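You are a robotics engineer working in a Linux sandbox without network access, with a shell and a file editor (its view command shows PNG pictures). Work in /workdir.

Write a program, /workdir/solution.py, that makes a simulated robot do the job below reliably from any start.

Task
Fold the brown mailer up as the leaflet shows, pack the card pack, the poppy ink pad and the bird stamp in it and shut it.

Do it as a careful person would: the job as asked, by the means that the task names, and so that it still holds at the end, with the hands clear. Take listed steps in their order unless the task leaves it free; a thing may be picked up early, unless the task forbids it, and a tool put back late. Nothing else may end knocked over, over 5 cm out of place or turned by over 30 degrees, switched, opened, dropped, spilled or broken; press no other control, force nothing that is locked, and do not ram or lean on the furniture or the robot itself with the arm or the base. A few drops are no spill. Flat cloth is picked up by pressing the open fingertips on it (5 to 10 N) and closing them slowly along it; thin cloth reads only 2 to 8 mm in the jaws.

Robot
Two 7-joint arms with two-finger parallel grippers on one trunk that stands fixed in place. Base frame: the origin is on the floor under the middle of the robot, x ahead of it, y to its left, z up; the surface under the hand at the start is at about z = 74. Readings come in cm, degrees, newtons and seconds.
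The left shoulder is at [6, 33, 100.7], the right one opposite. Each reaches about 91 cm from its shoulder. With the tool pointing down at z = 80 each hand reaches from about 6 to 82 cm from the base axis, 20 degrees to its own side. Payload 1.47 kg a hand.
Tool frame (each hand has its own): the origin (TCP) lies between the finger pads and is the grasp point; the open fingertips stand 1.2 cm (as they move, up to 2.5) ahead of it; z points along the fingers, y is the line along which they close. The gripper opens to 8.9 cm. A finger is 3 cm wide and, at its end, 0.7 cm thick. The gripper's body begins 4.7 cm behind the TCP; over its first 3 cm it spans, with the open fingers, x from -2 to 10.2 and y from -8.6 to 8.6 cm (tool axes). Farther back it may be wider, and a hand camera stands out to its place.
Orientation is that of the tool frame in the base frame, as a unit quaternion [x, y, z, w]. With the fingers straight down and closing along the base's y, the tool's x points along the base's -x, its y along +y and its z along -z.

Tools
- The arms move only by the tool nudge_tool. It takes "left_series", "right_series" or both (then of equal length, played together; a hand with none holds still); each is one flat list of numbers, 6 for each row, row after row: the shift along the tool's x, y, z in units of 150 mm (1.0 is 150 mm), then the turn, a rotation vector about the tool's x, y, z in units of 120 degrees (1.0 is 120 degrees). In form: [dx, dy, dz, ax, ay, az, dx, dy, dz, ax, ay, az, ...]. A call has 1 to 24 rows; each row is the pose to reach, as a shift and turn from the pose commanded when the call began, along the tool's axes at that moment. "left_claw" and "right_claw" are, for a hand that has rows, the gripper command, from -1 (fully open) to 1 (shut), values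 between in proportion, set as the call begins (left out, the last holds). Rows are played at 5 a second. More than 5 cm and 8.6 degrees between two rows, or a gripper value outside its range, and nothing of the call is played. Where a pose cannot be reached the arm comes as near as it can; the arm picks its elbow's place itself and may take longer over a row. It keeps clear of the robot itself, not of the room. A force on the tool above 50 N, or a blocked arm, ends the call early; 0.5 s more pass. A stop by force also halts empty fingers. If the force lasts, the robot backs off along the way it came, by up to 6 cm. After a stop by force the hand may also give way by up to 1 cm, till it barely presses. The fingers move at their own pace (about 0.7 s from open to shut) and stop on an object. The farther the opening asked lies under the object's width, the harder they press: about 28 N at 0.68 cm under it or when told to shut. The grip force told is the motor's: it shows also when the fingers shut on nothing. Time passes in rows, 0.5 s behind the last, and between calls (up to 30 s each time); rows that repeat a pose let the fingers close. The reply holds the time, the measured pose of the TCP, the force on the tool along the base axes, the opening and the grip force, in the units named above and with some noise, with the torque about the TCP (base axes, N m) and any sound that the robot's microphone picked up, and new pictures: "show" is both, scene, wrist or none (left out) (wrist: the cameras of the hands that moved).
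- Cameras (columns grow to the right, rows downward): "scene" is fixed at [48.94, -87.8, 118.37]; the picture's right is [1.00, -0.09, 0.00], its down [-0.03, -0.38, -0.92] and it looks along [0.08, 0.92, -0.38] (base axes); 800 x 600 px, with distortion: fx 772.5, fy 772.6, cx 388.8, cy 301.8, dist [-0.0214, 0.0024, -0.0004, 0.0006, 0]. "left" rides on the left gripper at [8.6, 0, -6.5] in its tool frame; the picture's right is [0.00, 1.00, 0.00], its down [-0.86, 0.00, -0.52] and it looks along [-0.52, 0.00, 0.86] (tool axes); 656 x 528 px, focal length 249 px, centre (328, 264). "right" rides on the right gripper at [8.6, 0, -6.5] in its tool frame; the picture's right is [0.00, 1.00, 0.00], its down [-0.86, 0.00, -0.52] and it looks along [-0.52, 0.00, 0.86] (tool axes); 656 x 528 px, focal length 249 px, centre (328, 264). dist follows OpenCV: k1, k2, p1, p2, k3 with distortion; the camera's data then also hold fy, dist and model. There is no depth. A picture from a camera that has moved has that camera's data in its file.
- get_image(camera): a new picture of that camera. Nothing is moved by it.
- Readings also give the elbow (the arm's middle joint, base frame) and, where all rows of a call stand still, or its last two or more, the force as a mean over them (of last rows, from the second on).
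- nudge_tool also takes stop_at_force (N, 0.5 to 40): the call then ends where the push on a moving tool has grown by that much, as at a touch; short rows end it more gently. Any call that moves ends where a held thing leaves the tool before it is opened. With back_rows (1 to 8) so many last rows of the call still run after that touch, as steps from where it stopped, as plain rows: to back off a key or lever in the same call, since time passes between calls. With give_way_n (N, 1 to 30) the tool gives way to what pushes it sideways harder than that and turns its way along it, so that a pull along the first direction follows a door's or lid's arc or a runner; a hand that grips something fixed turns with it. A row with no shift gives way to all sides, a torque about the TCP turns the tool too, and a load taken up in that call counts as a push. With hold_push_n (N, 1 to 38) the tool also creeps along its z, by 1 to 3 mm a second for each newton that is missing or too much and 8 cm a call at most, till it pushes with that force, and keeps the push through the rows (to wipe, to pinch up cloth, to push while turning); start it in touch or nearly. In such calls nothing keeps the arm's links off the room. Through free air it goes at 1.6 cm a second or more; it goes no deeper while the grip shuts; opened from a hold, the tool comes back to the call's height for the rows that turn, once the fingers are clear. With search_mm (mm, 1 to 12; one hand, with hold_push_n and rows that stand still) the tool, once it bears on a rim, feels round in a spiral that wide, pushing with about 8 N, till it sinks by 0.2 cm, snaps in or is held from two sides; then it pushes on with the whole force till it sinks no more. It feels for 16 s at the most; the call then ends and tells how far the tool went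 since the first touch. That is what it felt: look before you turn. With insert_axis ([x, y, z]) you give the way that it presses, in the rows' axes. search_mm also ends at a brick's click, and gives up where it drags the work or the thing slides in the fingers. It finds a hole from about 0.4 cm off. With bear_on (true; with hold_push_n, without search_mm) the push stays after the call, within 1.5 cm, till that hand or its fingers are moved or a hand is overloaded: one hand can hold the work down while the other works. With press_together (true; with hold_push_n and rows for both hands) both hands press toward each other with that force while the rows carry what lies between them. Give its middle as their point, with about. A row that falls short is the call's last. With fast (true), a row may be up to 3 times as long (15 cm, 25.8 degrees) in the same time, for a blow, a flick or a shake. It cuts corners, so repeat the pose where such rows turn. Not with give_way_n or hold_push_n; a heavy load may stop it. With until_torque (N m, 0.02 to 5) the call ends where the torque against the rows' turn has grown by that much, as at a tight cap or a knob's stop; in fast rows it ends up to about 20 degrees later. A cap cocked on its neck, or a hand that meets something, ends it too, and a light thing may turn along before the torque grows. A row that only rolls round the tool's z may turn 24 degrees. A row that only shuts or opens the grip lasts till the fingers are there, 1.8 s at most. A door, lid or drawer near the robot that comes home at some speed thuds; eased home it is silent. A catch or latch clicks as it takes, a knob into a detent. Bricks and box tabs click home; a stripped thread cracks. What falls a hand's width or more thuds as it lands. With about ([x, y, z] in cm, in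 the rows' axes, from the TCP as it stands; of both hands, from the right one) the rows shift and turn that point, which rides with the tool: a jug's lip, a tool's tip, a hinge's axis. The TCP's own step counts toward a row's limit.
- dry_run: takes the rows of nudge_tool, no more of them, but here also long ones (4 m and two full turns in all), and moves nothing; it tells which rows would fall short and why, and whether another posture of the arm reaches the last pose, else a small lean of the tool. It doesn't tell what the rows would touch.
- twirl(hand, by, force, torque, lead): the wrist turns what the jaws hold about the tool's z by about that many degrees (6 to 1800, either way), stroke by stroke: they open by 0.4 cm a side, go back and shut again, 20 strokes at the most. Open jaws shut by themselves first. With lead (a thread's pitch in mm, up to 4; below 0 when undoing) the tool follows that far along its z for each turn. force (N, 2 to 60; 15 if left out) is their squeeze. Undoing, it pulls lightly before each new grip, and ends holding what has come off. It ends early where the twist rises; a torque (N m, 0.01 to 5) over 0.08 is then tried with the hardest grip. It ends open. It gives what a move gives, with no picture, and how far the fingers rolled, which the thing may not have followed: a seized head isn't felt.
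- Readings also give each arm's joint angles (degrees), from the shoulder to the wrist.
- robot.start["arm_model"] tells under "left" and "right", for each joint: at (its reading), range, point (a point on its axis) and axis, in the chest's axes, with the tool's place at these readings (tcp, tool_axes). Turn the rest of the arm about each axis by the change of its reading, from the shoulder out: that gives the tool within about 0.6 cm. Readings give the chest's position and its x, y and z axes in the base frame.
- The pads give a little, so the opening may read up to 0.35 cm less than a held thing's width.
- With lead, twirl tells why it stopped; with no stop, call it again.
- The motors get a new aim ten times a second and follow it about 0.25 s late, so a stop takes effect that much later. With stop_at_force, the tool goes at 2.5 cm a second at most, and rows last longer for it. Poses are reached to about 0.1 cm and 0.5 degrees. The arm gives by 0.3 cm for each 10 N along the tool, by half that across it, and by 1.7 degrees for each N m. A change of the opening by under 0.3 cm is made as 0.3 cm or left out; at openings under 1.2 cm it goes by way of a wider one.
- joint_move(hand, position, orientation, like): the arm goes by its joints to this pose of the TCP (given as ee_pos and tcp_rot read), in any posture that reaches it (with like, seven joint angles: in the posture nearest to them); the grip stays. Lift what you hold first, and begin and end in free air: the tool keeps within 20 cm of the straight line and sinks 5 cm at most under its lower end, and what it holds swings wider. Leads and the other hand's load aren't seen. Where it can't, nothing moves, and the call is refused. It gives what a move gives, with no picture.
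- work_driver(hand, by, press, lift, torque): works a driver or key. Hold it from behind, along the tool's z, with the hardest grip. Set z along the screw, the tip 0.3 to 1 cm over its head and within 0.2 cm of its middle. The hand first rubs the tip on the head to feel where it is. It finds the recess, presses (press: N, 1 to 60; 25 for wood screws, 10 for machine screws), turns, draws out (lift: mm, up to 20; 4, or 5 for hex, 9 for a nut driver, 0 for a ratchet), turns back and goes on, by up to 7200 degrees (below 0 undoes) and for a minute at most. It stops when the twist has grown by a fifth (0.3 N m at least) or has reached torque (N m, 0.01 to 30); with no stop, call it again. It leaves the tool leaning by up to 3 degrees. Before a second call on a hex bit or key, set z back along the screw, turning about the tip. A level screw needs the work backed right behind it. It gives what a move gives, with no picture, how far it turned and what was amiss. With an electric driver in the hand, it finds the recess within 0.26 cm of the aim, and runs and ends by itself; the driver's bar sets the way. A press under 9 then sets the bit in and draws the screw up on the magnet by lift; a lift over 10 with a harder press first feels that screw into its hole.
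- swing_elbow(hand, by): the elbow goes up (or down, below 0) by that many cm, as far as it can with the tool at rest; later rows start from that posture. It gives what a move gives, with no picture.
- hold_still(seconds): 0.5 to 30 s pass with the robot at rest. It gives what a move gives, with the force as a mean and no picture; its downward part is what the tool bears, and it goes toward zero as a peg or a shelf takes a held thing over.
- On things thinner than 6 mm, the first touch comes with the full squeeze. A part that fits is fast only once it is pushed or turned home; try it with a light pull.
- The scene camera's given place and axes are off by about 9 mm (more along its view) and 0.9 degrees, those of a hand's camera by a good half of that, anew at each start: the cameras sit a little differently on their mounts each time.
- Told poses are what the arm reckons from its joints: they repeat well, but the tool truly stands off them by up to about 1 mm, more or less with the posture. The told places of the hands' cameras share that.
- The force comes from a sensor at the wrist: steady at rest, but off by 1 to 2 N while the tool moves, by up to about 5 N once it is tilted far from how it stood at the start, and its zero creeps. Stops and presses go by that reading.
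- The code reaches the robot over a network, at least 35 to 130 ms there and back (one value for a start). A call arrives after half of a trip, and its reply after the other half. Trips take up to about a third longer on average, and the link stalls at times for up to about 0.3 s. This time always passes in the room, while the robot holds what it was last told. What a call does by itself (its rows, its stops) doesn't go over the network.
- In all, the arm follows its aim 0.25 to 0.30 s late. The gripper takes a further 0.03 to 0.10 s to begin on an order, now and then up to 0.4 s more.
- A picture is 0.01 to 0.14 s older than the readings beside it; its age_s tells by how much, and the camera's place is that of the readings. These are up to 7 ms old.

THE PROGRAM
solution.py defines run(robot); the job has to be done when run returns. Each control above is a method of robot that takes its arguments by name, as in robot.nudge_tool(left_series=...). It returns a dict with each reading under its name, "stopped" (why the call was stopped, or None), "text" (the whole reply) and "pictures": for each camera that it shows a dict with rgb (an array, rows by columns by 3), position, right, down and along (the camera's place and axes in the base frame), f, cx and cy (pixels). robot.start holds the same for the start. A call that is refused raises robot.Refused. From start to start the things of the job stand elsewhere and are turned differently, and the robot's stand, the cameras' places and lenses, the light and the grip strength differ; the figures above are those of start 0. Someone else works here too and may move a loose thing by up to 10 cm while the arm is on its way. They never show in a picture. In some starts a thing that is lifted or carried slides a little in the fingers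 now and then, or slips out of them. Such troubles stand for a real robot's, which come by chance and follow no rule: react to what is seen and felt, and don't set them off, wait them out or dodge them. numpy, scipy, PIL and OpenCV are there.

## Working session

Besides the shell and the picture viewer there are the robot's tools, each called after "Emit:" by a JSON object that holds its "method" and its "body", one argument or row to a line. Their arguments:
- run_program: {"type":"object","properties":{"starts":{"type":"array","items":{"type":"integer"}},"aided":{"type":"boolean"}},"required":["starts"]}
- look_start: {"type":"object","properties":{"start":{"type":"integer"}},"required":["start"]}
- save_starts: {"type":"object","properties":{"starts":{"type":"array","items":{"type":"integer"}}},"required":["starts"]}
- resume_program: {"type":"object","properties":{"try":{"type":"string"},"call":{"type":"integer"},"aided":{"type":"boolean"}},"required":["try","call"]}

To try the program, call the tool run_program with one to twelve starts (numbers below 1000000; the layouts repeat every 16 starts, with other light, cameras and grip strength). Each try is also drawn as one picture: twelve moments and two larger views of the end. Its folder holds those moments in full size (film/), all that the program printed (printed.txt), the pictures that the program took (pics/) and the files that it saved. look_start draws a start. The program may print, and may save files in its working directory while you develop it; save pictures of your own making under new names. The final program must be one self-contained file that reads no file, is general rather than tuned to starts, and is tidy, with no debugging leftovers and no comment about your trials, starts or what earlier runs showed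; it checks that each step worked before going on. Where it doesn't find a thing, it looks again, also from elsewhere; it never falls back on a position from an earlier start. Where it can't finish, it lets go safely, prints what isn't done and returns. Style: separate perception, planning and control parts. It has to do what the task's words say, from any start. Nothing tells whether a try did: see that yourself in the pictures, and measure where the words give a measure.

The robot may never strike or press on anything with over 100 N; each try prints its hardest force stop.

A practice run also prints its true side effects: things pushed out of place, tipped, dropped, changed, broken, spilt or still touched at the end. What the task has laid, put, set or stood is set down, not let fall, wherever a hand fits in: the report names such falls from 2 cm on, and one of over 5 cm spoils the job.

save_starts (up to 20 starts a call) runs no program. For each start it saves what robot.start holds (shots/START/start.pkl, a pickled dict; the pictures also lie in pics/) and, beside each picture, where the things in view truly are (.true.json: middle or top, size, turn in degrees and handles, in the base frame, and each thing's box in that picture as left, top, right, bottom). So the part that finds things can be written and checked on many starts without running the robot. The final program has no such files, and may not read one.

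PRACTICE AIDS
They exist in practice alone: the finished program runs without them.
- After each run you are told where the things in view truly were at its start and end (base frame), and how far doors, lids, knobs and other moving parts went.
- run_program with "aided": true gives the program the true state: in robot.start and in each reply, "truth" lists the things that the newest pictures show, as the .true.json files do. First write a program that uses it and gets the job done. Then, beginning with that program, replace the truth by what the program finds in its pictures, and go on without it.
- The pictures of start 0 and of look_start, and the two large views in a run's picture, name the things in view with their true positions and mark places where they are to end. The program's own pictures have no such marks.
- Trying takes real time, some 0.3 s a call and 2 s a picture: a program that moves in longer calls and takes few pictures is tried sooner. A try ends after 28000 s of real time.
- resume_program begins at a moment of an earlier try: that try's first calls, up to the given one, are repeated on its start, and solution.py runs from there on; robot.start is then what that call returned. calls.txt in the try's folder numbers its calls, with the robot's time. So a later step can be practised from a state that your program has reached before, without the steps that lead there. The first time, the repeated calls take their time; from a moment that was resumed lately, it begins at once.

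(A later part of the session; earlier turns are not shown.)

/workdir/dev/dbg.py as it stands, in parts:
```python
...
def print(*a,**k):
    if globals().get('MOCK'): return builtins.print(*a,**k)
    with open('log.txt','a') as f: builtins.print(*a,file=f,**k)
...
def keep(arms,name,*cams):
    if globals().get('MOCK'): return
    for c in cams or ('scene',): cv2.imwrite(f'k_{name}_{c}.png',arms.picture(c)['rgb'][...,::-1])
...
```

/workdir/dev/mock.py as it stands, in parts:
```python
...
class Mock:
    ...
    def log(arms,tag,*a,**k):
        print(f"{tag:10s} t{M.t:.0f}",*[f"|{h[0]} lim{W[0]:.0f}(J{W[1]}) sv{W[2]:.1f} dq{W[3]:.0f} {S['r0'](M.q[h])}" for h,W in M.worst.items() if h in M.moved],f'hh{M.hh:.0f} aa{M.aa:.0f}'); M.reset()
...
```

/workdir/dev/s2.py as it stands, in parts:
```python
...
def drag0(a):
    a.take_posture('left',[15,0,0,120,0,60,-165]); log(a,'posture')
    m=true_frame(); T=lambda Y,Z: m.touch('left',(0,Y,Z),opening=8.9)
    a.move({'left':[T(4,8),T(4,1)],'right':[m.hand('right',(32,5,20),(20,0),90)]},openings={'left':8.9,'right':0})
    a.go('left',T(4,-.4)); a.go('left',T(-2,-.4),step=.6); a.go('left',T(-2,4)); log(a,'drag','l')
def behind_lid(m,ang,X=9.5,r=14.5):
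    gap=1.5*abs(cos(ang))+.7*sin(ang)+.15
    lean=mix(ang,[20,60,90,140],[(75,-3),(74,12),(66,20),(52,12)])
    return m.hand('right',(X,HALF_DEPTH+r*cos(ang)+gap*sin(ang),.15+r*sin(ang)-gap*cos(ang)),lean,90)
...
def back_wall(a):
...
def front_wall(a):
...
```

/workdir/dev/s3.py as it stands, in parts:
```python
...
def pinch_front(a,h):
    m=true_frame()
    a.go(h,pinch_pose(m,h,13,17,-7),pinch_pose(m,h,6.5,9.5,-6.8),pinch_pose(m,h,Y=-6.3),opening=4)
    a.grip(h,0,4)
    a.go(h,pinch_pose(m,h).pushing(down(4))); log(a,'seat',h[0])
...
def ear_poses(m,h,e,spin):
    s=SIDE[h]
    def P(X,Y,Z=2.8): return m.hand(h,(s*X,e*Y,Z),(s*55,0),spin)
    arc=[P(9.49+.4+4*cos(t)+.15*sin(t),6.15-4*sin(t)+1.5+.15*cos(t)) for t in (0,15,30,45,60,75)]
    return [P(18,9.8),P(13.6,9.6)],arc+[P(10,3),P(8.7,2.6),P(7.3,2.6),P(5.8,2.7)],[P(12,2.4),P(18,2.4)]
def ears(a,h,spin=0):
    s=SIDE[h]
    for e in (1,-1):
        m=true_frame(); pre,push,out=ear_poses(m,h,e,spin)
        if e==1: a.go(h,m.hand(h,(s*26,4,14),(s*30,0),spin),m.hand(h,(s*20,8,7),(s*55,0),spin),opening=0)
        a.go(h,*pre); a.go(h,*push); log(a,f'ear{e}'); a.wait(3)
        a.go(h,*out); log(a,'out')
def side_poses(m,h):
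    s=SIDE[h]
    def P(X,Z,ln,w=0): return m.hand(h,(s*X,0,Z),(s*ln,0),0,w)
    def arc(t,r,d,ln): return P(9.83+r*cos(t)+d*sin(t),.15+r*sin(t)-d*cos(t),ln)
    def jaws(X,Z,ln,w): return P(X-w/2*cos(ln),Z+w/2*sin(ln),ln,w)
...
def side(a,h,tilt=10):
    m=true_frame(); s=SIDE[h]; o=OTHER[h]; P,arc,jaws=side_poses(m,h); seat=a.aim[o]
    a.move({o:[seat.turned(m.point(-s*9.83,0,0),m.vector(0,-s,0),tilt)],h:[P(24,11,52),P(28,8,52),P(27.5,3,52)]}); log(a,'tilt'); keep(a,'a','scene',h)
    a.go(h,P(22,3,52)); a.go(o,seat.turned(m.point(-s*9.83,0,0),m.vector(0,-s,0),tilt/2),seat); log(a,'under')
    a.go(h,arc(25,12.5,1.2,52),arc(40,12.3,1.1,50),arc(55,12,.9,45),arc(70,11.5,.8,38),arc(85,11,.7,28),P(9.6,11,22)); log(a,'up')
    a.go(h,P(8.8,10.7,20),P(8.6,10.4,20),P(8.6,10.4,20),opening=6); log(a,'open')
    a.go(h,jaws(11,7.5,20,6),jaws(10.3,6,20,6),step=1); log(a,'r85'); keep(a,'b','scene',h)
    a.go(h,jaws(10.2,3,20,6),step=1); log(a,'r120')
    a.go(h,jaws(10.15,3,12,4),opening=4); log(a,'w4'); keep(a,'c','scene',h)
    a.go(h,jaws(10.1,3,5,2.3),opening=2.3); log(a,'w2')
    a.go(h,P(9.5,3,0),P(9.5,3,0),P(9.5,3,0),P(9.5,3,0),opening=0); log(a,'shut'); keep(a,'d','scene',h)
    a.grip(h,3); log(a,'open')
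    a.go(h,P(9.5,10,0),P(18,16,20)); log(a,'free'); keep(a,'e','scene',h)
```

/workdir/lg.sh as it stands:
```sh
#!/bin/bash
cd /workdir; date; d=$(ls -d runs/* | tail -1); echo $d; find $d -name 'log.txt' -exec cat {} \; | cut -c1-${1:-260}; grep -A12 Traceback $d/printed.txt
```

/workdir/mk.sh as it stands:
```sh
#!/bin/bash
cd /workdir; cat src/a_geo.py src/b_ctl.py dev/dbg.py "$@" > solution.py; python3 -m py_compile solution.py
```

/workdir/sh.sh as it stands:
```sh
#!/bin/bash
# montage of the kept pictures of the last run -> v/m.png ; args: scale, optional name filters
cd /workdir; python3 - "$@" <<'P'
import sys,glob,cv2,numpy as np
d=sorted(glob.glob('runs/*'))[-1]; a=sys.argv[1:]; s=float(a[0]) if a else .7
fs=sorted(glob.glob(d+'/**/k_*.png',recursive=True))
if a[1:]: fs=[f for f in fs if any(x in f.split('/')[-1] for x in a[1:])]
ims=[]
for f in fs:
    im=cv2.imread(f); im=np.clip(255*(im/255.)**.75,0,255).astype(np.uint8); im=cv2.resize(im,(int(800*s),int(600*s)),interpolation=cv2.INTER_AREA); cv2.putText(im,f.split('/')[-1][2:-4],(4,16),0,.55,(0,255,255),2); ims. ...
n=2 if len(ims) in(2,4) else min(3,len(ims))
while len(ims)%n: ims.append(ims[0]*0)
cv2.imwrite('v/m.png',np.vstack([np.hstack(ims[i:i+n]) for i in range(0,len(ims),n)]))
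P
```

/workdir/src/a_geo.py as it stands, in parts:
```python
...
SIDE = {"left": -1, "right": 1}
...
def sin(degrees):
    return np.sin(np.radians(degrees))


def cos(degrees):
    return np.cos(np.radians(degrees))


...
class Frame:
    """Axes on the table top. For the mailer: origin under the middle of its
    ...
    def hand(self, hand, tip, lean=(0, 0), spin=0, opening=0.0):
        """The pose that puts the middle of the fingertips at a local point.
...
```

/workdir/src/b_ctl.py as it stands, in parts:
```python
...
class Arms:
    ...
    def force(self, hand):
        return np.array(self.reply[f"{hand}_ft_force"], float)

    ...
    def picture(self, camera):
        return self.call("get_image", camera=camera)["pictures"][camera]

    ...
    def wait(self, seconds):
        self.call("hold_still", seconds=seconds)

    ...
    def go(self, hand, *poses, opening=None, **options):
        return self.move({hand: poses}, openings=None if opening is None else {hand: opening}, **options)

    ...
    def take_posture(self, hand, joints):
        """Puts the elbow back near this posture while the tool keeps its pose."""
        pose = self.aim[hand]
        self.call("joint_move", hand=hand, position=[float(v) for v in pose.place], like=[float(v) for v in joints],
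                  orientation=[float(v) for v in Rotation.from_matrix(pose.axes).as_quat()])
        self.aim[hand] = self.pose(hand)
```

```bash
cd /workdir; python3 - <<'E'
s=open('dev/s3.py').read()
s=s.replace("(s*55,0),spin)\n    arc","(s*60,0),spin)\n    arc").replace("def ears(a,h,spin=0)","def ears(a,h,spin=75)").replace("P(10,3),P(8.7,2.6),P(7.3,2.6),P(5.8,2.7)","P(10,3),P(8.7,2.6),P(7.3,2.6),P(6,2.9)")
s=s.replace("a.go(h,m.hand(h,(s*26,4,14),(s*30,0),spin),m.hand(h,(s*20,8,7),(s*55,0),spin),opening=0)","a.go(h,m.hand(h,(s*22,8,9),(s*55,0),spin),opening=0)")
s=s.replace("def P(X,Z,ln,w=0): return m.hand(h,(s*X,0,Z),(s*ln,0),0,w)","def P(X,Z,ln,w=0,sp=0): return m.hand(h,(s*X,0,Z),(s*ln,0),sp,w)")
s=s.replace("def arc(t,r,d,ln): return P(9.83+r*cos(t)+d*sin(t),.15+r*sin(t)-d*cos(t),ln)","def arc(t,r,d,ln,sp): return P(9.83+r*cos(t)+d*sin(t),.15+r*sin(t)-d*cos(t),ln,0,sp)")
s=s.replace("[P(24,11,52),P(28,8,52),P(27.5,3,52)]","[P(24,11,58,0,90),P(28.5,8,58,0,90),P(28,3,58,0,90)]").replace("a.go(h,P(22,3,52))","a.go(h,P(22,3,58,0,90))")
s=s.replace("arc(25,12.5,1.2,52),arc(40,12.3,1.1,50),arc(55,12,.9,45),arc(70,11.5,.8,38),arc(85,11,.7,28)","arc(25,12.5,1.5,58,90),arc(40,12.3,1.5,54,80),arc(55,12,1.4,46,60),arc(70,11.5,1.2,36,35),arc(85,11,.8,26,10)")
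s+='''
HOME_Q={'left':[76,-54,-86,110,-29,75,-90],'right':[125,-25,-95,120,0,55,-70]}
def home_pose(h): return Frame(48,24,-90,74).hand(h,(-20,-6,26) if h=='left' else (30,-6,26),(SIDE[h]*15,0),90)
def home(a,h):
    a.go(h,home_pose(h)); a.take_posture(h,HOME_Q[h])
'''
open('dev/s3.py','w').write(s)
s=open('dev/s2.py').read()
s=s.replace("a.take_posture('left',[15,0,0,120,0,60,-165]); log(a,'posture')","home(a,'left'); home(a,'right'); log(a,'posture')")
open('dev/s2.py','w').write(s)
E
cat > dev/r.py <<'E'
@guarded
def run(a):
    if globals().get('MOCK'): drag0(a); back_wall(a); front_wall(a)
    pinch_front(a,'left'); home(a,'right'); ears(a,'right'); side(a,'right')
E
./mk.sh dev/s2.py dev/s3.py dev/r.py; python3 dev/mock.py 47.4 24.5 -90 | grep -v held
```

```text
posture    t9 |l lim35(J7) sv9.3 dq5 [61 -51 -63 121 -29 86 -79] |r lim40(J7) sv8.4 dq7 [101 -29 -60 123 -16 62 -42] hh23 aa33
drag       t17 |l lim44(J4) sv11.2 dq8 [109 -53 -95 137 -66 61 -122] |r lim48(J1) sv6.6 dq13 [127 -28 -97 115 -12 53 -56] hh18 aa29
seesaw     t21 |l lim26(J4) sv10.4 dq11 [101 -51 -98 154 -77 52 -112] |r lim18(J2) sv8.7 dq11 [150 -98 -104 83 -10 31 -97] hh17 aa31
under      t22 |r lim11(J1) sv7.7 dq3 [164 -101 -103 72 -10 28 -97] hh21 aa33
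hold       t27 |l lim26(J4) sv10.5 dq10 [114 -54 -106 136 -72 55 -121] hh13 aa27
a55        t29 |r lim8(J1) sv7.4 dq3 [163 -90 -103 77 -6 37 -83] hh11 aa25
a96        t31 |r lim12(J1) sv7.9 dq4 [156 -76 -105 97 -5 35 -69] hh5 aa20
a52        t33 |r lim12(J1) sv7.8 dq4 [163 -91 -103 76 -6 37 -84] hh5 aa20
hold2      t39 |l lim40(J2) sv11.1 dq7 [80 -76 -111 120 -30 62 -101] hh11 aa25
a110       t41 |r lim12(J1) sv7.9 dq5 [154 -71 -105 106 -6 29 -65] hh22 aa47
a143       t44 |r lim20(J1) sv10.4 dq3 [155 -60 -110 121 -8 15 -59] hh22 aa45
free       t57 |r lim14(J1) sv8.2 dq6 [146 -85 -101 86 -5 48 -81] hh22 aa45
pre        t64 |l lim38(J2) sv10.8 dq8 [87 -78 -111 113 -29 63 -100] |r lim31(J7) sv4.9 dq15 [109 57 -45 104 -55 -0 144] hh13 aa33
a56        t67 |r lim33(J7) sv4.7 dq4 [97 47 -39 103 -55 3 132] hh9 aa30
a142       t70 |r lim43(J7) sv4.5 dq1 [85 52 -34 95 -53 0 125] hh7 aa27
back       t82 |r lim44(J7) sv4.6 dq2 [97 47 -39 103 -55 3 131] hh7 aa27
free       t86 |l lim39(J2) sv6.8 dq7 [64 -27 -92 124 -0 69 -24] |r lim43(J7) sv4.6 dq16 [100 -9 -68 125 12 48 -26] hh10 aa32
seat       t92 |l lim32(J4) sv4.8 dq13 [47 3 -53 148 47 44 45] hh27 aa38
ear1       t101 |r lim10(J1) sv5.5 dq11 [165 -78 -118 109 -19 0 -83] hh7 aa26
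out        t105 |r lim16(J1) sv9.8 dq6 [142 -77 -116 124 -23 5 -88] hh9 aa29
ear-1      t109 |r lim10(J1) sv9.0 dq10 [165 -74 -119 120 -17 -9 -82] hh7 aa25
out        t114 |r lim16(J1) sv9.7 dq6 [141 -74 -117 134 -23 -2 -87] hh9 aa28
tilt       t116 |l lim35(J4) sv6.5 dq7 [41 9 -55 144 55 58 33] |r lim39(J1) sv10.3 dq5 [124 -71 -114 136 -18 11 -83] hh19 aa40
under      t118 |l lim33(J4) sv6.0 dq7 [48 3 -54 148 47 44 45] |r lim40(J1) sv10.8 dq6 [135 -71 -115 133 -16 5 -79] hh18 aa41
up         t122 |r lim4(J1) sv9.7 dq4 [171 -49 -115 102 -41 42 -111] hh10 aa21
open       t123 |r lim-1(J1) sv9.5 dq4 [176 -49 -117 99 -41 45 -110] hh7 aa20
r85        t124 |r lim-5(J1) sv9.4 dq1 [180 -53 -121 97 -44 42 -109] hh6 aa18
r120       t126 |r lim-6(J1) sv9.4 dq1 [181 -56 -124 97 -46 39 -108] hh6 aa17
w4         t127 |r lim-11(J1) sv9.2 dq10 [186 -55 -126 92 -45 49 -107] hh6 aa16
w2         t127 |r lim-16(J1) sv8.7 dq9 [191 -55 -128 86 -45 57 -107] hh7 aa15
shut       t129 |r lim-20(J1) sv8.2 dq6 [195 -56 -130 82 -45 64 -107] hh7 aa14
open       t130 |r lim-20(J1) sv8.2 dq0 [195 -56 -130 82 -45 64 -107] hh7 aa14
free       t132 |r lim-20(J1) sv7.7 dq15 [153 -37 -105 112 -30 46 -121] hh7 aa14
```

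```bash
cd /workdir; sed -i "s/'right':\[125,-25,-95,120,0,55,-70\]/'right':[0,10,30,120,10,55,-70]/" dev/s3.py; ./mk.sh dev/s2.py dev/s3.py dev/r.py; python3 dev/mock.py 47.4 24.5 -90 | grep -v held | sed 's/|l[^|]*|/|/' | grep '|r'
```

```text
posture    t9 |r lim40(J7) sv8.4 dq7 [2 -14 25 123 21 64 -71] hh23 aa33
drag       t17 |r lim60(J4) sv9.9 dq7 [-1 6 23 114 20 54 -79] hh18 aa29
seesaw     t21 |r lim40(J7) sv8.2 dq10 [-8 67 36 79 64 48 -135] hh17 aa31
under      t22 |r lim40(J7) sv7.3 dq3 [2 74 37 68 64 43 -132] hh21 aa33
a55        t29 |r lim44(J2) sv7.0 dq3 [2 62 35 73 60 52 -114] hh11 aa25
a96        t31 |r lim56(J2) sv7.7 dq4 [1 44 35 93 58 52 -105] hh5 aa20
a52        t33 |r lim54(J2) sv7.6 dq4 [2 64 35 72 60 52 -115] hh5 aa20
a110       t41 |r lim56(J2) sv7.7 dq5 [1 38 36 102 60 47 -106] hh22 aa47
a143       t44 |r lim65(J4) sv7.8 dq3 [5 30 38 116 65 33 -109] hh22 aa45
free       t57 |r lim58(J2) sv7.8 dq6 [-10 53 33 82 57 64 -112] hh22 aa45
pre        t64 |r lim23(J7) sv2.3 dq30 [39 55 42 102 -113 51 152] hh13 aa33
a56        t67 |r lim25(J7) sv9.3 dq2 [33 50 44 100 -107 46 142] hh9 aa30
a142       t70 |r lim33(J7) sv8.4 dq1 [30 55 42 92 -109 41 136] hh7 aa27
back       t82 |r lim33(J7) sv8.5 dq1 [32 50 44 100 -107 46 142] hh7 aa27
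free       t86 |r lim32(J7) sv1.9 dq27 [3 -3 26 125 25 51 -35] hh10 aa32
ear1       t101 |r lim17(J7) sv6.3 dq14 [11 49 35 101 86 25 -156] hh7 aa26
out        t105 |r lim13(J7) sv6.6 dq5 [-4 39 33 117 85 35 -162] hh9 aa29
ear-1      t109 |r lim-6(J7) sv5.7 dq8 [9 45 40 110 100 22 -168] hh7 aa25
out        t114 |r lim6(J7) sv6.1 dq4 [-6 35 37 125 93 34 -169] hh9 aa28
tilt       t116 |r lim17(J7) sv8.0 dq11 [-15 30 32 130 79 42 -149] hh19 aa40
under      t118 |r lim26(J7) sv7.9 dq3 [-9 34 35 125 84 36 -148] hh18 aa41
up         t122 |r lim27(J7) sv6.7 dq7 [26 28 22 104 10 35 -144] hh10 aa21
open       t123 |r lim35(J7) sv9.3 dq3 [28 30 20 101 7 37 -140] hh7 aa20
r85        t124 |r lim35(J7) sv9.4 dq1 [30 35 19 100 6 33 -140] hh6 aa18
r120       t126 |r lim35(J7) sv9.5 dq1 [31 38 19 100 5 29 -140] hh6 aa17
w4         t127 |r lim41(J7) sv9.3 dq9 [37 39 13 95 0 38 -134] hh6 aa16
w2         t127 |r lim46(J7) sv8.8 dq8 [41 41 10 89 -4 47 -129] hh7 aa15
shut       t129 |r lim48(J7) sv8.2 dq6 [44 43 8 84 -6 53 -127] hh7 aa14
open       t130 |r lim48(J7) sv8.2 dq0 [44 43 8 84 -6 53 -127] hh7 aa14
free       t132 |r lim22(J7) sv7.9 dq13 [24 13 15 113 18 43 -153] hh7 aa14
```

```bash
cd /workdir; sed -i "s/pre,push,out=ear_poses(m,h,e,spin)/pre,push,out=ear_poses(m,h,e,spin if e>0 else 100)/; s/spin=75/spin=80/" dev/s3.py; ./mk.sh dev/s2.py dev/s3.py dev/r.py; python3 dev/mock.py 47.4 24.5 -90 | grep ear; tail -2 runs/024_start15/calls.txt
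```

```text
ear1       t101 |r lim22(J7) sv6.3 dq13 [11 49 35 101 86 25 -151] hh7 aa26
ear-1      t109 |r lim19(J7) sv5.7 dq8 [9 46 40 110 99 22 -143] hh7 aa25
33 83.8 s nudge_tool
34 86.9 s nudge_tool
```

Emit:
{"method": "resume_program", "body": {
  "try": "024_start15",
  "call": 34,
  "aided": true
}}

```text
start 15: the program ran to its end; ended at 139 s after 36 calls; force stops 0; side effects: order box front is still touched; picture: runs/025_start15/film.png
truly, at the start (base frame, cm): brown mailer middle [53.7, 23.5, 74.1], turned -89.0 degrees; card pack middle [70.5, -16.4, 75.2], turned -80.0 degrees; brown mailer inside top [54.1, 23.5, 74.3], turned -89.0 degrees; poppy ink pad middle [61.6, -17.6, 75.2], turned -87.0 degrees; bird stamp middle [53.2, -18.7, 75.3], turned -77.0 degrees; brown mailer front wall middle [44.0, 23.3, 74.1], turned to 0.0 degrees (shut 90.0, open 0.0); brown mailer left front ear middle [43.9, 35.6, 74.1], turned to -0.0 degrees (shut 90.0, open 0.0); brown mailer left outer wall middle [53.5, 37.0, 74.1], turned to 0.0 degrees (shut 90.0, open 0.0); brown mailer right front ear middle [44.2, 11.1, 74.1], turned to -0.0 degrees (shut 90.0, open 0.0); brown mailer left wall top middle [53.5, 40.9, 74.1], turned to 0.0 degrees (shut 90.0, open 0.0); brown mailer right outer wall middle [53.9, 10.0, 74.1], turned to 0.0 degrees (shut 90.0, open 0.0); brown mailer back wall middle [63.5, 23.6, 74.1], turned to -0.0 degrees (shut 90.0, open 0.0); order tray middle [62.1, -17.5, 74.6], turned -83.0 degrees; brown mailer left inner wall middle [53.4, 44.9, 74.1], turned to 0.0 degrees (shut 90.0, open 0.0); brown mailer left back ear middle [63.2, 35.9, 74.1], turned to 0.0 degrees (shut 90.0, open 0.0); brown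 mailer right inner wall middle [54.0, 2.1, 74.1], turned to 0.0 degrees (shut 90.0, open 0.0)
truly, at the end (base frame, cm): brown mailer middle [47.4, 24.9, 74.2], turned -90.0 degrees; card pack middle [70.5, -16.4, 75.2], turned -80.0 degrees; brown mailer inside top [47.8, 24.9, 74.4], turned -90.0 degrees; poppy ink pad middle [61.6, -17.6, 75.2], turned -87.0 degrees; bird stamp middle [53.2, -18.7, 75.3], turned -77.0 degrees; brown mailer front wall middle [41.2, 24.9, 77.8], turned to 90.1 degrees (shut 90.0, open 0.0); brown mailer left front ear middle [41.2, 37.1, 77.8], turned to -0.9 degrees (shut 90.0, open 0.0); brown mailer left outer wall middle [47.4, 38.4, 74.3], turned to -0.0 degrees (shut 90.0, open 0.0); brown mailer back wall middle [54.8, 24.9, 77.6], turned to 68.9 degrees (shut 90.0, open 0.0); brown mailer right lid wing middle [58.1, 13.4, 86.7], turned to 5.7 degrees (shut 90.0, open 0.0); brown mailer right front ear middle [44.0, 15.1, 77.7], turned to 83.9 degrees (shut 90.0, open 0.0); brown mailer left wall top middle [47.3, 42.4, 74.3], turned to 1.0 degrees (shut 90.0, open 0.0); brown mailer left back ear middle [54.8, 37.1, 77.6], turned to -1.1 degrees (shut 90.0, open 0.0); brown mailer right inner wall middle [47.4, 3.8, 75.6], turned to 24.6 degrees (shut 90.0, open 0.0); brown mailer right back ear middle [52.3, 14.5, 78.4], turned to 71.8 degrees (shut 90.0, open 0.0); brown mailer right wall top middle [47.4, 7.4, 74.2], turned to -1.4 degrees (shut 90.0, open 0.0)
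truly, parts that move: brown mailer front wall turns from 90 (shut) to 0 (open) degrees: 0 at the start, -5.3 to 139.1 on the way, 90.1 at the end; brown mailer left front ear turns from 90 (shut) to 0 (open) degrees: -0 at the start, -6.5 to 2.2 on the way, -0.9 at the end; brown mailer left outer wall turns from 90 (shut) to 0 (open) degrees: 0 at the start, -0.1 to 2.1 on the way, -0 at the end; brown mailer right front ear turns from 90 (shut) to 0 (open) degrees: -0 at the start, -6.5 to 147.6 on the way, 83.9 at the end; brown mailer left wall top turns from 90 (shut) to 0 (open) degrees: 0 at the start, 0 to 3.3 on the way, 1 at the end; brown mailer right outer wall turns from 90 (shut) to 0 (open) degrees: 0 at the start, 0 to 3.9 on the way, 0.6 at the end; brown mailer back wall turns from 90 (shut) to 0 (open) degrees: -0 at the start, -1.7 to 93 on the way, 68.9 at the end; brown mailer left inner wall turns from 90 (shut) to 0 (open) degrees: 0 at the start, 0 to 0 on the way, -0 at the end
```

```bash
cd /workdir; ./lg.sh; ./sh.sh .6
```

```text
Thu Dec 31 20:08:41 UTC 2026
runs/025_start15
seat #3 t93 |l[-3.5 -6.1 3.7] F[0.9 -0.3 2.4] w0.27 | rw=6 F=90 B=74 c=(47.3,24.6,74.2,-90.0,0)
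ear1 #8 t105 |l[-3.5 -6.1 3.7] F[-2.0 -0.6 3.9] w0.31 |r[6.1 2.9 3.0] F[0.4 -0.0 -0.5] | rbe=137 c=(47.3,24.7,74.2,-90.0,0)
out #10 t110 |l[-3.5 -6.1 3.7] F[-0.9 0.0 2.7] w0.27 |r[17.8 2.3 2.9] F[-0.3 -0.1 -0.5] | rbe=78 B=72 c=(47.3,24.6,74.2,-90.0,0)
ear-1 #12 t114 |l[-3.5 -6.1 3.7] F[-1.4 -0.3 3.6] w0.27 |r[6.1 -2.9 3.0] F[0.5 1.2 -0.7] | rfe=148 c=(47.3,24.7,74.2,-90.0,0)
out #14 t120 |l[-3.5 -6.1 3.6] F[-1.3 -0.3 4.0] w0.27 |r[18.0 -2.5 3.0] F[-0.1 0.4 -0.7] | rfe=84 c=(47.3,24.6,74.1,-90.0,0)
tilt #15 t122 |l[-3.7 -6.1 4.7] F[1.1 0.4 2.2] w0.31 |r[28.5 -0.0 3.0] F[0.0 0.2 -0.4] | lt=3 lo=2 c=(47.3,25.1,75.5,-90.0,5)
under #19 t124 |l[-3.1 -6.1 3.9] F[-16.8 -3.0 7.1] w0.31 |r[24.3 -0.1 3.2] F[11.3 1.9 4.6] | lt=1 lo=0 ri=17 rt=14 B=69 c=(47.5,26.0,74.4,-89.0,1)
up #20 t128 |l[-3.2 -6.1 3.7] F[0.0 0.6 1.8] w0.31 |r[9.9 -0.1 11.1] F[0.4 -0.4 -0.2] | rt=-1 c=(47.4,24.9,74.2,-90.0,0)
open #21 t129 |l[-3.2 -6.1 3.7] F[0.3 0.6 1.7] w0.31 |r[9.1 -0.1 10.8] F[0.1 -0.0 -0.3] w6.01 | 
r85 #22 t130 |l[-3.2 -6.1 3.7] F[-0.1 0.6 1.6] w0.31 |r[7.8 -0.2 7.2] F[-0.1 -0.2 -0.2] w6.01 | ri=25
r120 #25 t132 |l[-3.2 -6.1 3.7] F[0.1 0.4 1.4] w0.31 |r[7.6 -0.2 4.2] F[0.3 -0.8 0.8] w6.01 | 
w4 #26 t133 |l[-3.2 -6.1 3.7] F[0.7 1.1 1.1] w0.31 |r[8.6 -0.2 3.5] F[0.9 -1.1 -0.2] w4.06 | 
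w2 #29 t134 |l[-3.2 -6.1 3.7] F[-0.2 0.7 1.6] w0.31 |r[9.3 -0.1 3.3] F[-0.3 -0.2 0.1] w2.3 | 
shut #30 t136 |l[-3.2 -6.1 3.6] F[2.4 0.9 1.5] w0.31 |r[9.6 -0.2 3.2] F[-2.5 -1.7 1.4] w0.31 | rfe=89 c=(47.4,24.8,74.2,-90.0,0)
open #33 t137 |l[-3.2 -6.1 3.7] F[0.0 0.4 1.4] w0.31 |r[9.9 -0.1 3.1] F[-0.2 -0.1 -0.2] w3.0 | rfe=84 rbe=72 c=(47.4,24.9,74.2,-90.0,0)
free #34 t139 |l[-3.2 -6.1 3.7] F[-0.6 0.0 1.9] w0.27 |r[18.3 -0.2 16.1] F[-0.0 -0.3 -0.4] w3.0 | 
```

View /workdir/v/m.png

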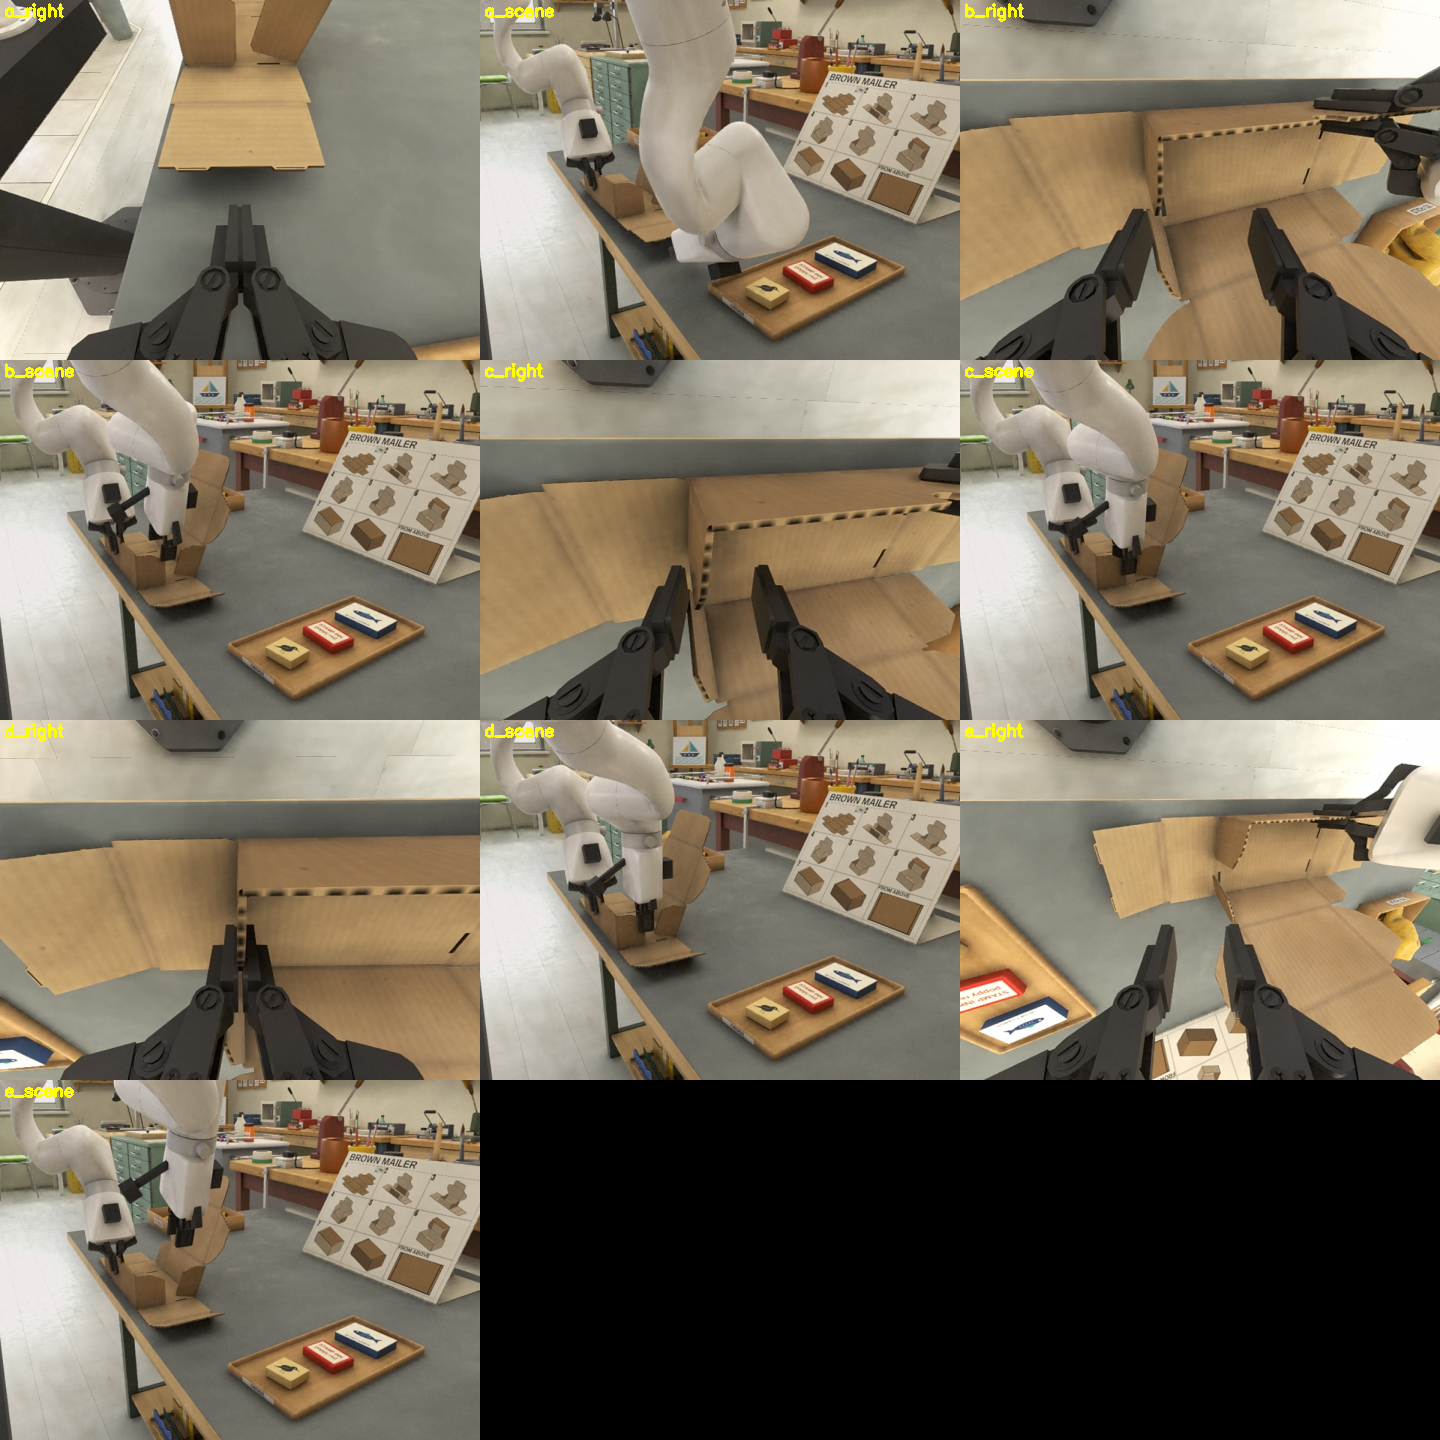

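```bash
cd /workdir; cat > dev/r.py <<'E'
@guarded
def run(a):
    a.picture('scene'); m=Frame(47.3,24.4,-90,74)
    a.aim['right']=behind_lid(m,143)
    def look(tag): a.picture('scene'); a.picture('left'); a.picture('right'); log(a,tag,'r')
    for t in (1,2,4,8,15,30):
        a.wait(t); print(t,np.round(a.force('right')@m.axes,2),np.round(np.array(a.reply['right_wrist_torque'])@m.axes*100,1))
    look('held')
    a.go('right',*[behind_lid(m,x) for x in np.linspace(143,62,10)]); look('off')
    a.wait(15); look('15s')
    for k in range(3):
        a.go('right',*[behind_lid(m,x) for x in np.linspace(62,143,10)]); look('in')
        a.go('right',*[behind_lid(m,x) for x in np.linspace(143,62,10)]); look('off')
    a.go('right',*[behind_lid(m,x) for x in np.linspace(62,120,6)],behind_lid(m,125,8.5,9),behind_lid(m,140,8.5,8.5),behind_lid(m,148,8.5,8.5)); look('148')
    a.go('right',behind_lid(m,156,8.5,8.5)); look('156'); keep(a,'a','scene','right')
    a.go('right',behind_lid(m,125,8.5,9),*[behind_lid(m,x) for x in np.linspace(120,62,6)]); look('off')
E
./mk.sh dev/s2.py dev/s3.py dev/r.py; sed -n 19,23p runs/024_start15/calls.txt
```

```text
19 34.6 s nudge_tool
20 37.5 s nudge_tool
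21 39.7 s nudge_tool
22 39.7 s get_image
23 50.3 s hold_still
```

Emit:
{"method": "resume_program", "body": {
  "try": "024_start15",
  "call": 21,
  "aided": true
}}

```text
start 15: the program ran to its end; ended at 146 s after 56 calls; force stops 0; side effects: order box left side is still touched; picture: runs/026_start15/film.png
truly, at the start (base frame, cm): brown mailer middle [53.7, 23.5, 74.1], turned -89.0 degrees; card pack middle [70.5, -16.4, 75.2], turned -80.0 degrees; brown mailer inside top [54.1, 23.5, 74.3], turned -89.0 degrees; poppy ink pad middle [61.6, -17.6, 75.2], turned -87.0 degrees; bird stamp middle [53.2, -18.7, 75.3], turned -77.0 degrees; brown mailer front wall middle [44.0, 23.3, 74.1], turned to 0.0 degrees (shut 90.0, open 0.0); brown mailer left front ear middle [43.9, 35.6, 74.1], turned to -0.0 degrees (shut 90.0, open 0.0); brown mailer left outer wall middle [53.5, 37.0, 74.1], turned to 0.0 degrees (shut 90.0, open 0.0); brown mailer right front ear middle [44.2, 11.1, 74.1], turned to -0.0 degrees (shut 90.0, open 0.0); brown mailer left wall top middle [53.5, 40.9, 74.1], turned to 0.0 degrees (shut 90.0, open 0.0); brown mailer right outer wall middle [53.9, 10.0, 74.1], turned to 0.0 degrees (shut 90.0, open 0.0); brown mailer back wall middle [63.5, 23.6, 74.1], turned to -0.0 degrees (shut 90.0, open 0.0); order tray middle [62.1, -17.5, 74.6], turned -83.0 degrees; brown mailer left inner wall middle [53.4, 44.9, 74.1], turned to 0.0 degrees (shut 90.0, open 0.0); brown mailer left back ear middle [63.2, 35.9, 74.1], turned to 0.0 degrees (shut 90.0, open 0.0); brown mailer right inner wall middle [54.0, 2.1, 74.1], turned to 0.0 degrees (shut 90.0, open 0.0)
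truly, at the end (base frame, cm): brown mailer middle [47.4, 24.4, 74.2], turned -90.0 degrees; card pack middle [70.5, -16.4, 75.2], turned -80.0 degrees; brown mailer inside top [47.8, 24.4, 74.3], turned -90.0 degrees; poppy ink pad middle [61.6, -17.6, 75.2], turned -87.0 degrees; bird stamp middle [53.2, -18.7, 75.3], turned -77.0 degrees; brown mailer left wall top middle [47.4, 41.9, 74.1], turned to 0.6 degrees (shut 90.0, open 0.0); brown mailer left outer wall middle [47.4, 37.9, 74.1], turned to -0.0 degrees (shut 90.0, open 0.0); brown mailer left inner wall middle [47.5, 45.8, 74.2], turned to -0.0 degrees (shut 90.0, open 0.0); brown mailer right lid wing middle [55.3, 12.9, 87.3], turned to 5.9 degrees (shut 90.0, open 0.0); brown mailer left back ear middle [54.2, 36.6, 77.6], turned to 0.3 degrees (shut 90.0, open 0.0); brown mailer left front ear middle [37.8, 36.7, 74.3], turned to 1.3 degrees (shut 90.0, open 0.0); brown mailer right back ear middle [54.0, 12.1, 77.6], turned to 0.3 degrees (shut 90.0, open 0.0); brown mailer lid middle [55.7, 24.4, 87.3], turned to 1.3 degrees (shut 90.0, open 0.0); brown mailer left lid wing middle [55.7, 35.8, 87.3], turned to 0.0 degrees (shut 90.0, open 0.0); brown mailer tuck flap middle [57.1, 24.4, 96.4], turned to -0.0 degrees (shut 90.0, open 0.0); brown mailer back wall middle [54.1, 24.4, 77.8], turned to 80.0 degrees (shut 90.0, open 0.0)
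truly, parts that move: brown mailer front wall turns from 90 (shut) to 0 (open) degrees: 0 at the start, -5.3 to 1.2 on the way, 1.1 at the end; brown mailer left front ear turns from 90 (shut) to 0 (open) degrees: -0 at the start, -0 to 2.2 on the way, 1.3 at the end; brown mailer left outer wall turns from 90 (shut) to 0 (open) degrees: 0 at the start, 0 to 0.9 on the way, -0 at the end; brown mailer right front ear turns from 90 (shut) to 0 (open) degrees: -0 at the start, -0 to 0.1 on the way, 0.1 at the end; brown mailer left wall top turns from 90 (shut) to 0 (open) degrees: 0 at the start, 0 to 0.6 on the way, 0.6 at the end; brown mailer right outer wall turns from 90 (shut) to 0 (open) degrees: 0 at the start, 0 to 0 on the way, 0 at the end; brown mailer back wall turns from 90 (shut) to 0 (open) degrees: -0 at the start, -1.7 to 142.6 on the way, 80 at the end; brown mailer left inner wall turns from 90 (shut) to 0 (open) degrees: 0 at the start, 0 to 0 on the way, -0 at the end
```

```bash
cd /workdir; ./lg.sh
```

```text
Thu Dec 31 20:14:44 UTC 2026
runs/026_start15
1 [0.2 1.6 0.3] [-4. 10.  7.]
2 [0.1 1.4 0.4] [-4. 12.  6.]
4 [0.  1.3 0.4] [-4. 11.  6.]
8 [-0.2  1.2  0.5] [-4. 11.  6.]
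15 [-0.3  1.2  0.5] [-5. 13.  7.]
30 [-0.6  1.   0.6] [-5. 10.  6.]
held #10 t103 |r[9.5 -4.3 10.3] F[-0.6 1.0 0.6] | rw=8 lbe=-3 lid=8 rbe=-2 c=(47.3,24.4,74.2,-90.0,0)
off #14 t107 |r[9.5 14.2 12.3] F[-0.2 0.2 -0.2] | rw=6 lbe=-1 lid=1 B=77
15s #18 t122 |r[9.4 14.1 12.3] F[-0.2 0.2 -0.2] | c=(47.4,24.4,74.2,-90.0,0)
in #22 t125 |r[9.5 -4.5 10.3] F[0.3 1.8 0.4] | rw=8 lbe=-3 lid=8
off #26 t128 |r[9.5 14.2 12.3] F[0.2 0.1 -0.5] | rw=6 lbe=-1 lid=1
in #30 t131 |r[9.5 -4.5 10.3] F[-0.4 1.5 0.6] | rw=8 lbe=-3 lid=8
off #34 t134 |r[9.5 14.1 12.3] F[-0.2 0.4 -0.7] | rw=6 lbe=-1 lid=1
in #38 t137 |r[9.5 -4.4 10.3] F[-0.6 1.6 0.3] | rw=8 lbe=-3 lid=8
off #42 t140 |r[9.5 14.1 12.3] F[-0.1 0.6 -0.5] | rw=6 lbe=-1 lid=1
148 #46 t143 |r[8.5 0.2 6.6] F[-1.4 5.1 4.0] | rw=11 lbe=-6 lid=5 rbe=-5
156 #50 t144 |r[8.5 -0.2 6.1] F[-1.9 8.5 8.5] | rw=17 lbe=-11 lid=8 rbe=-11 B=143
off #56 t146 |r[9.4 14.1 12.3] F[-0.2 0.1 -1.4] | rw=6 lbe=0 lid=1 rbe=0 B=80
```

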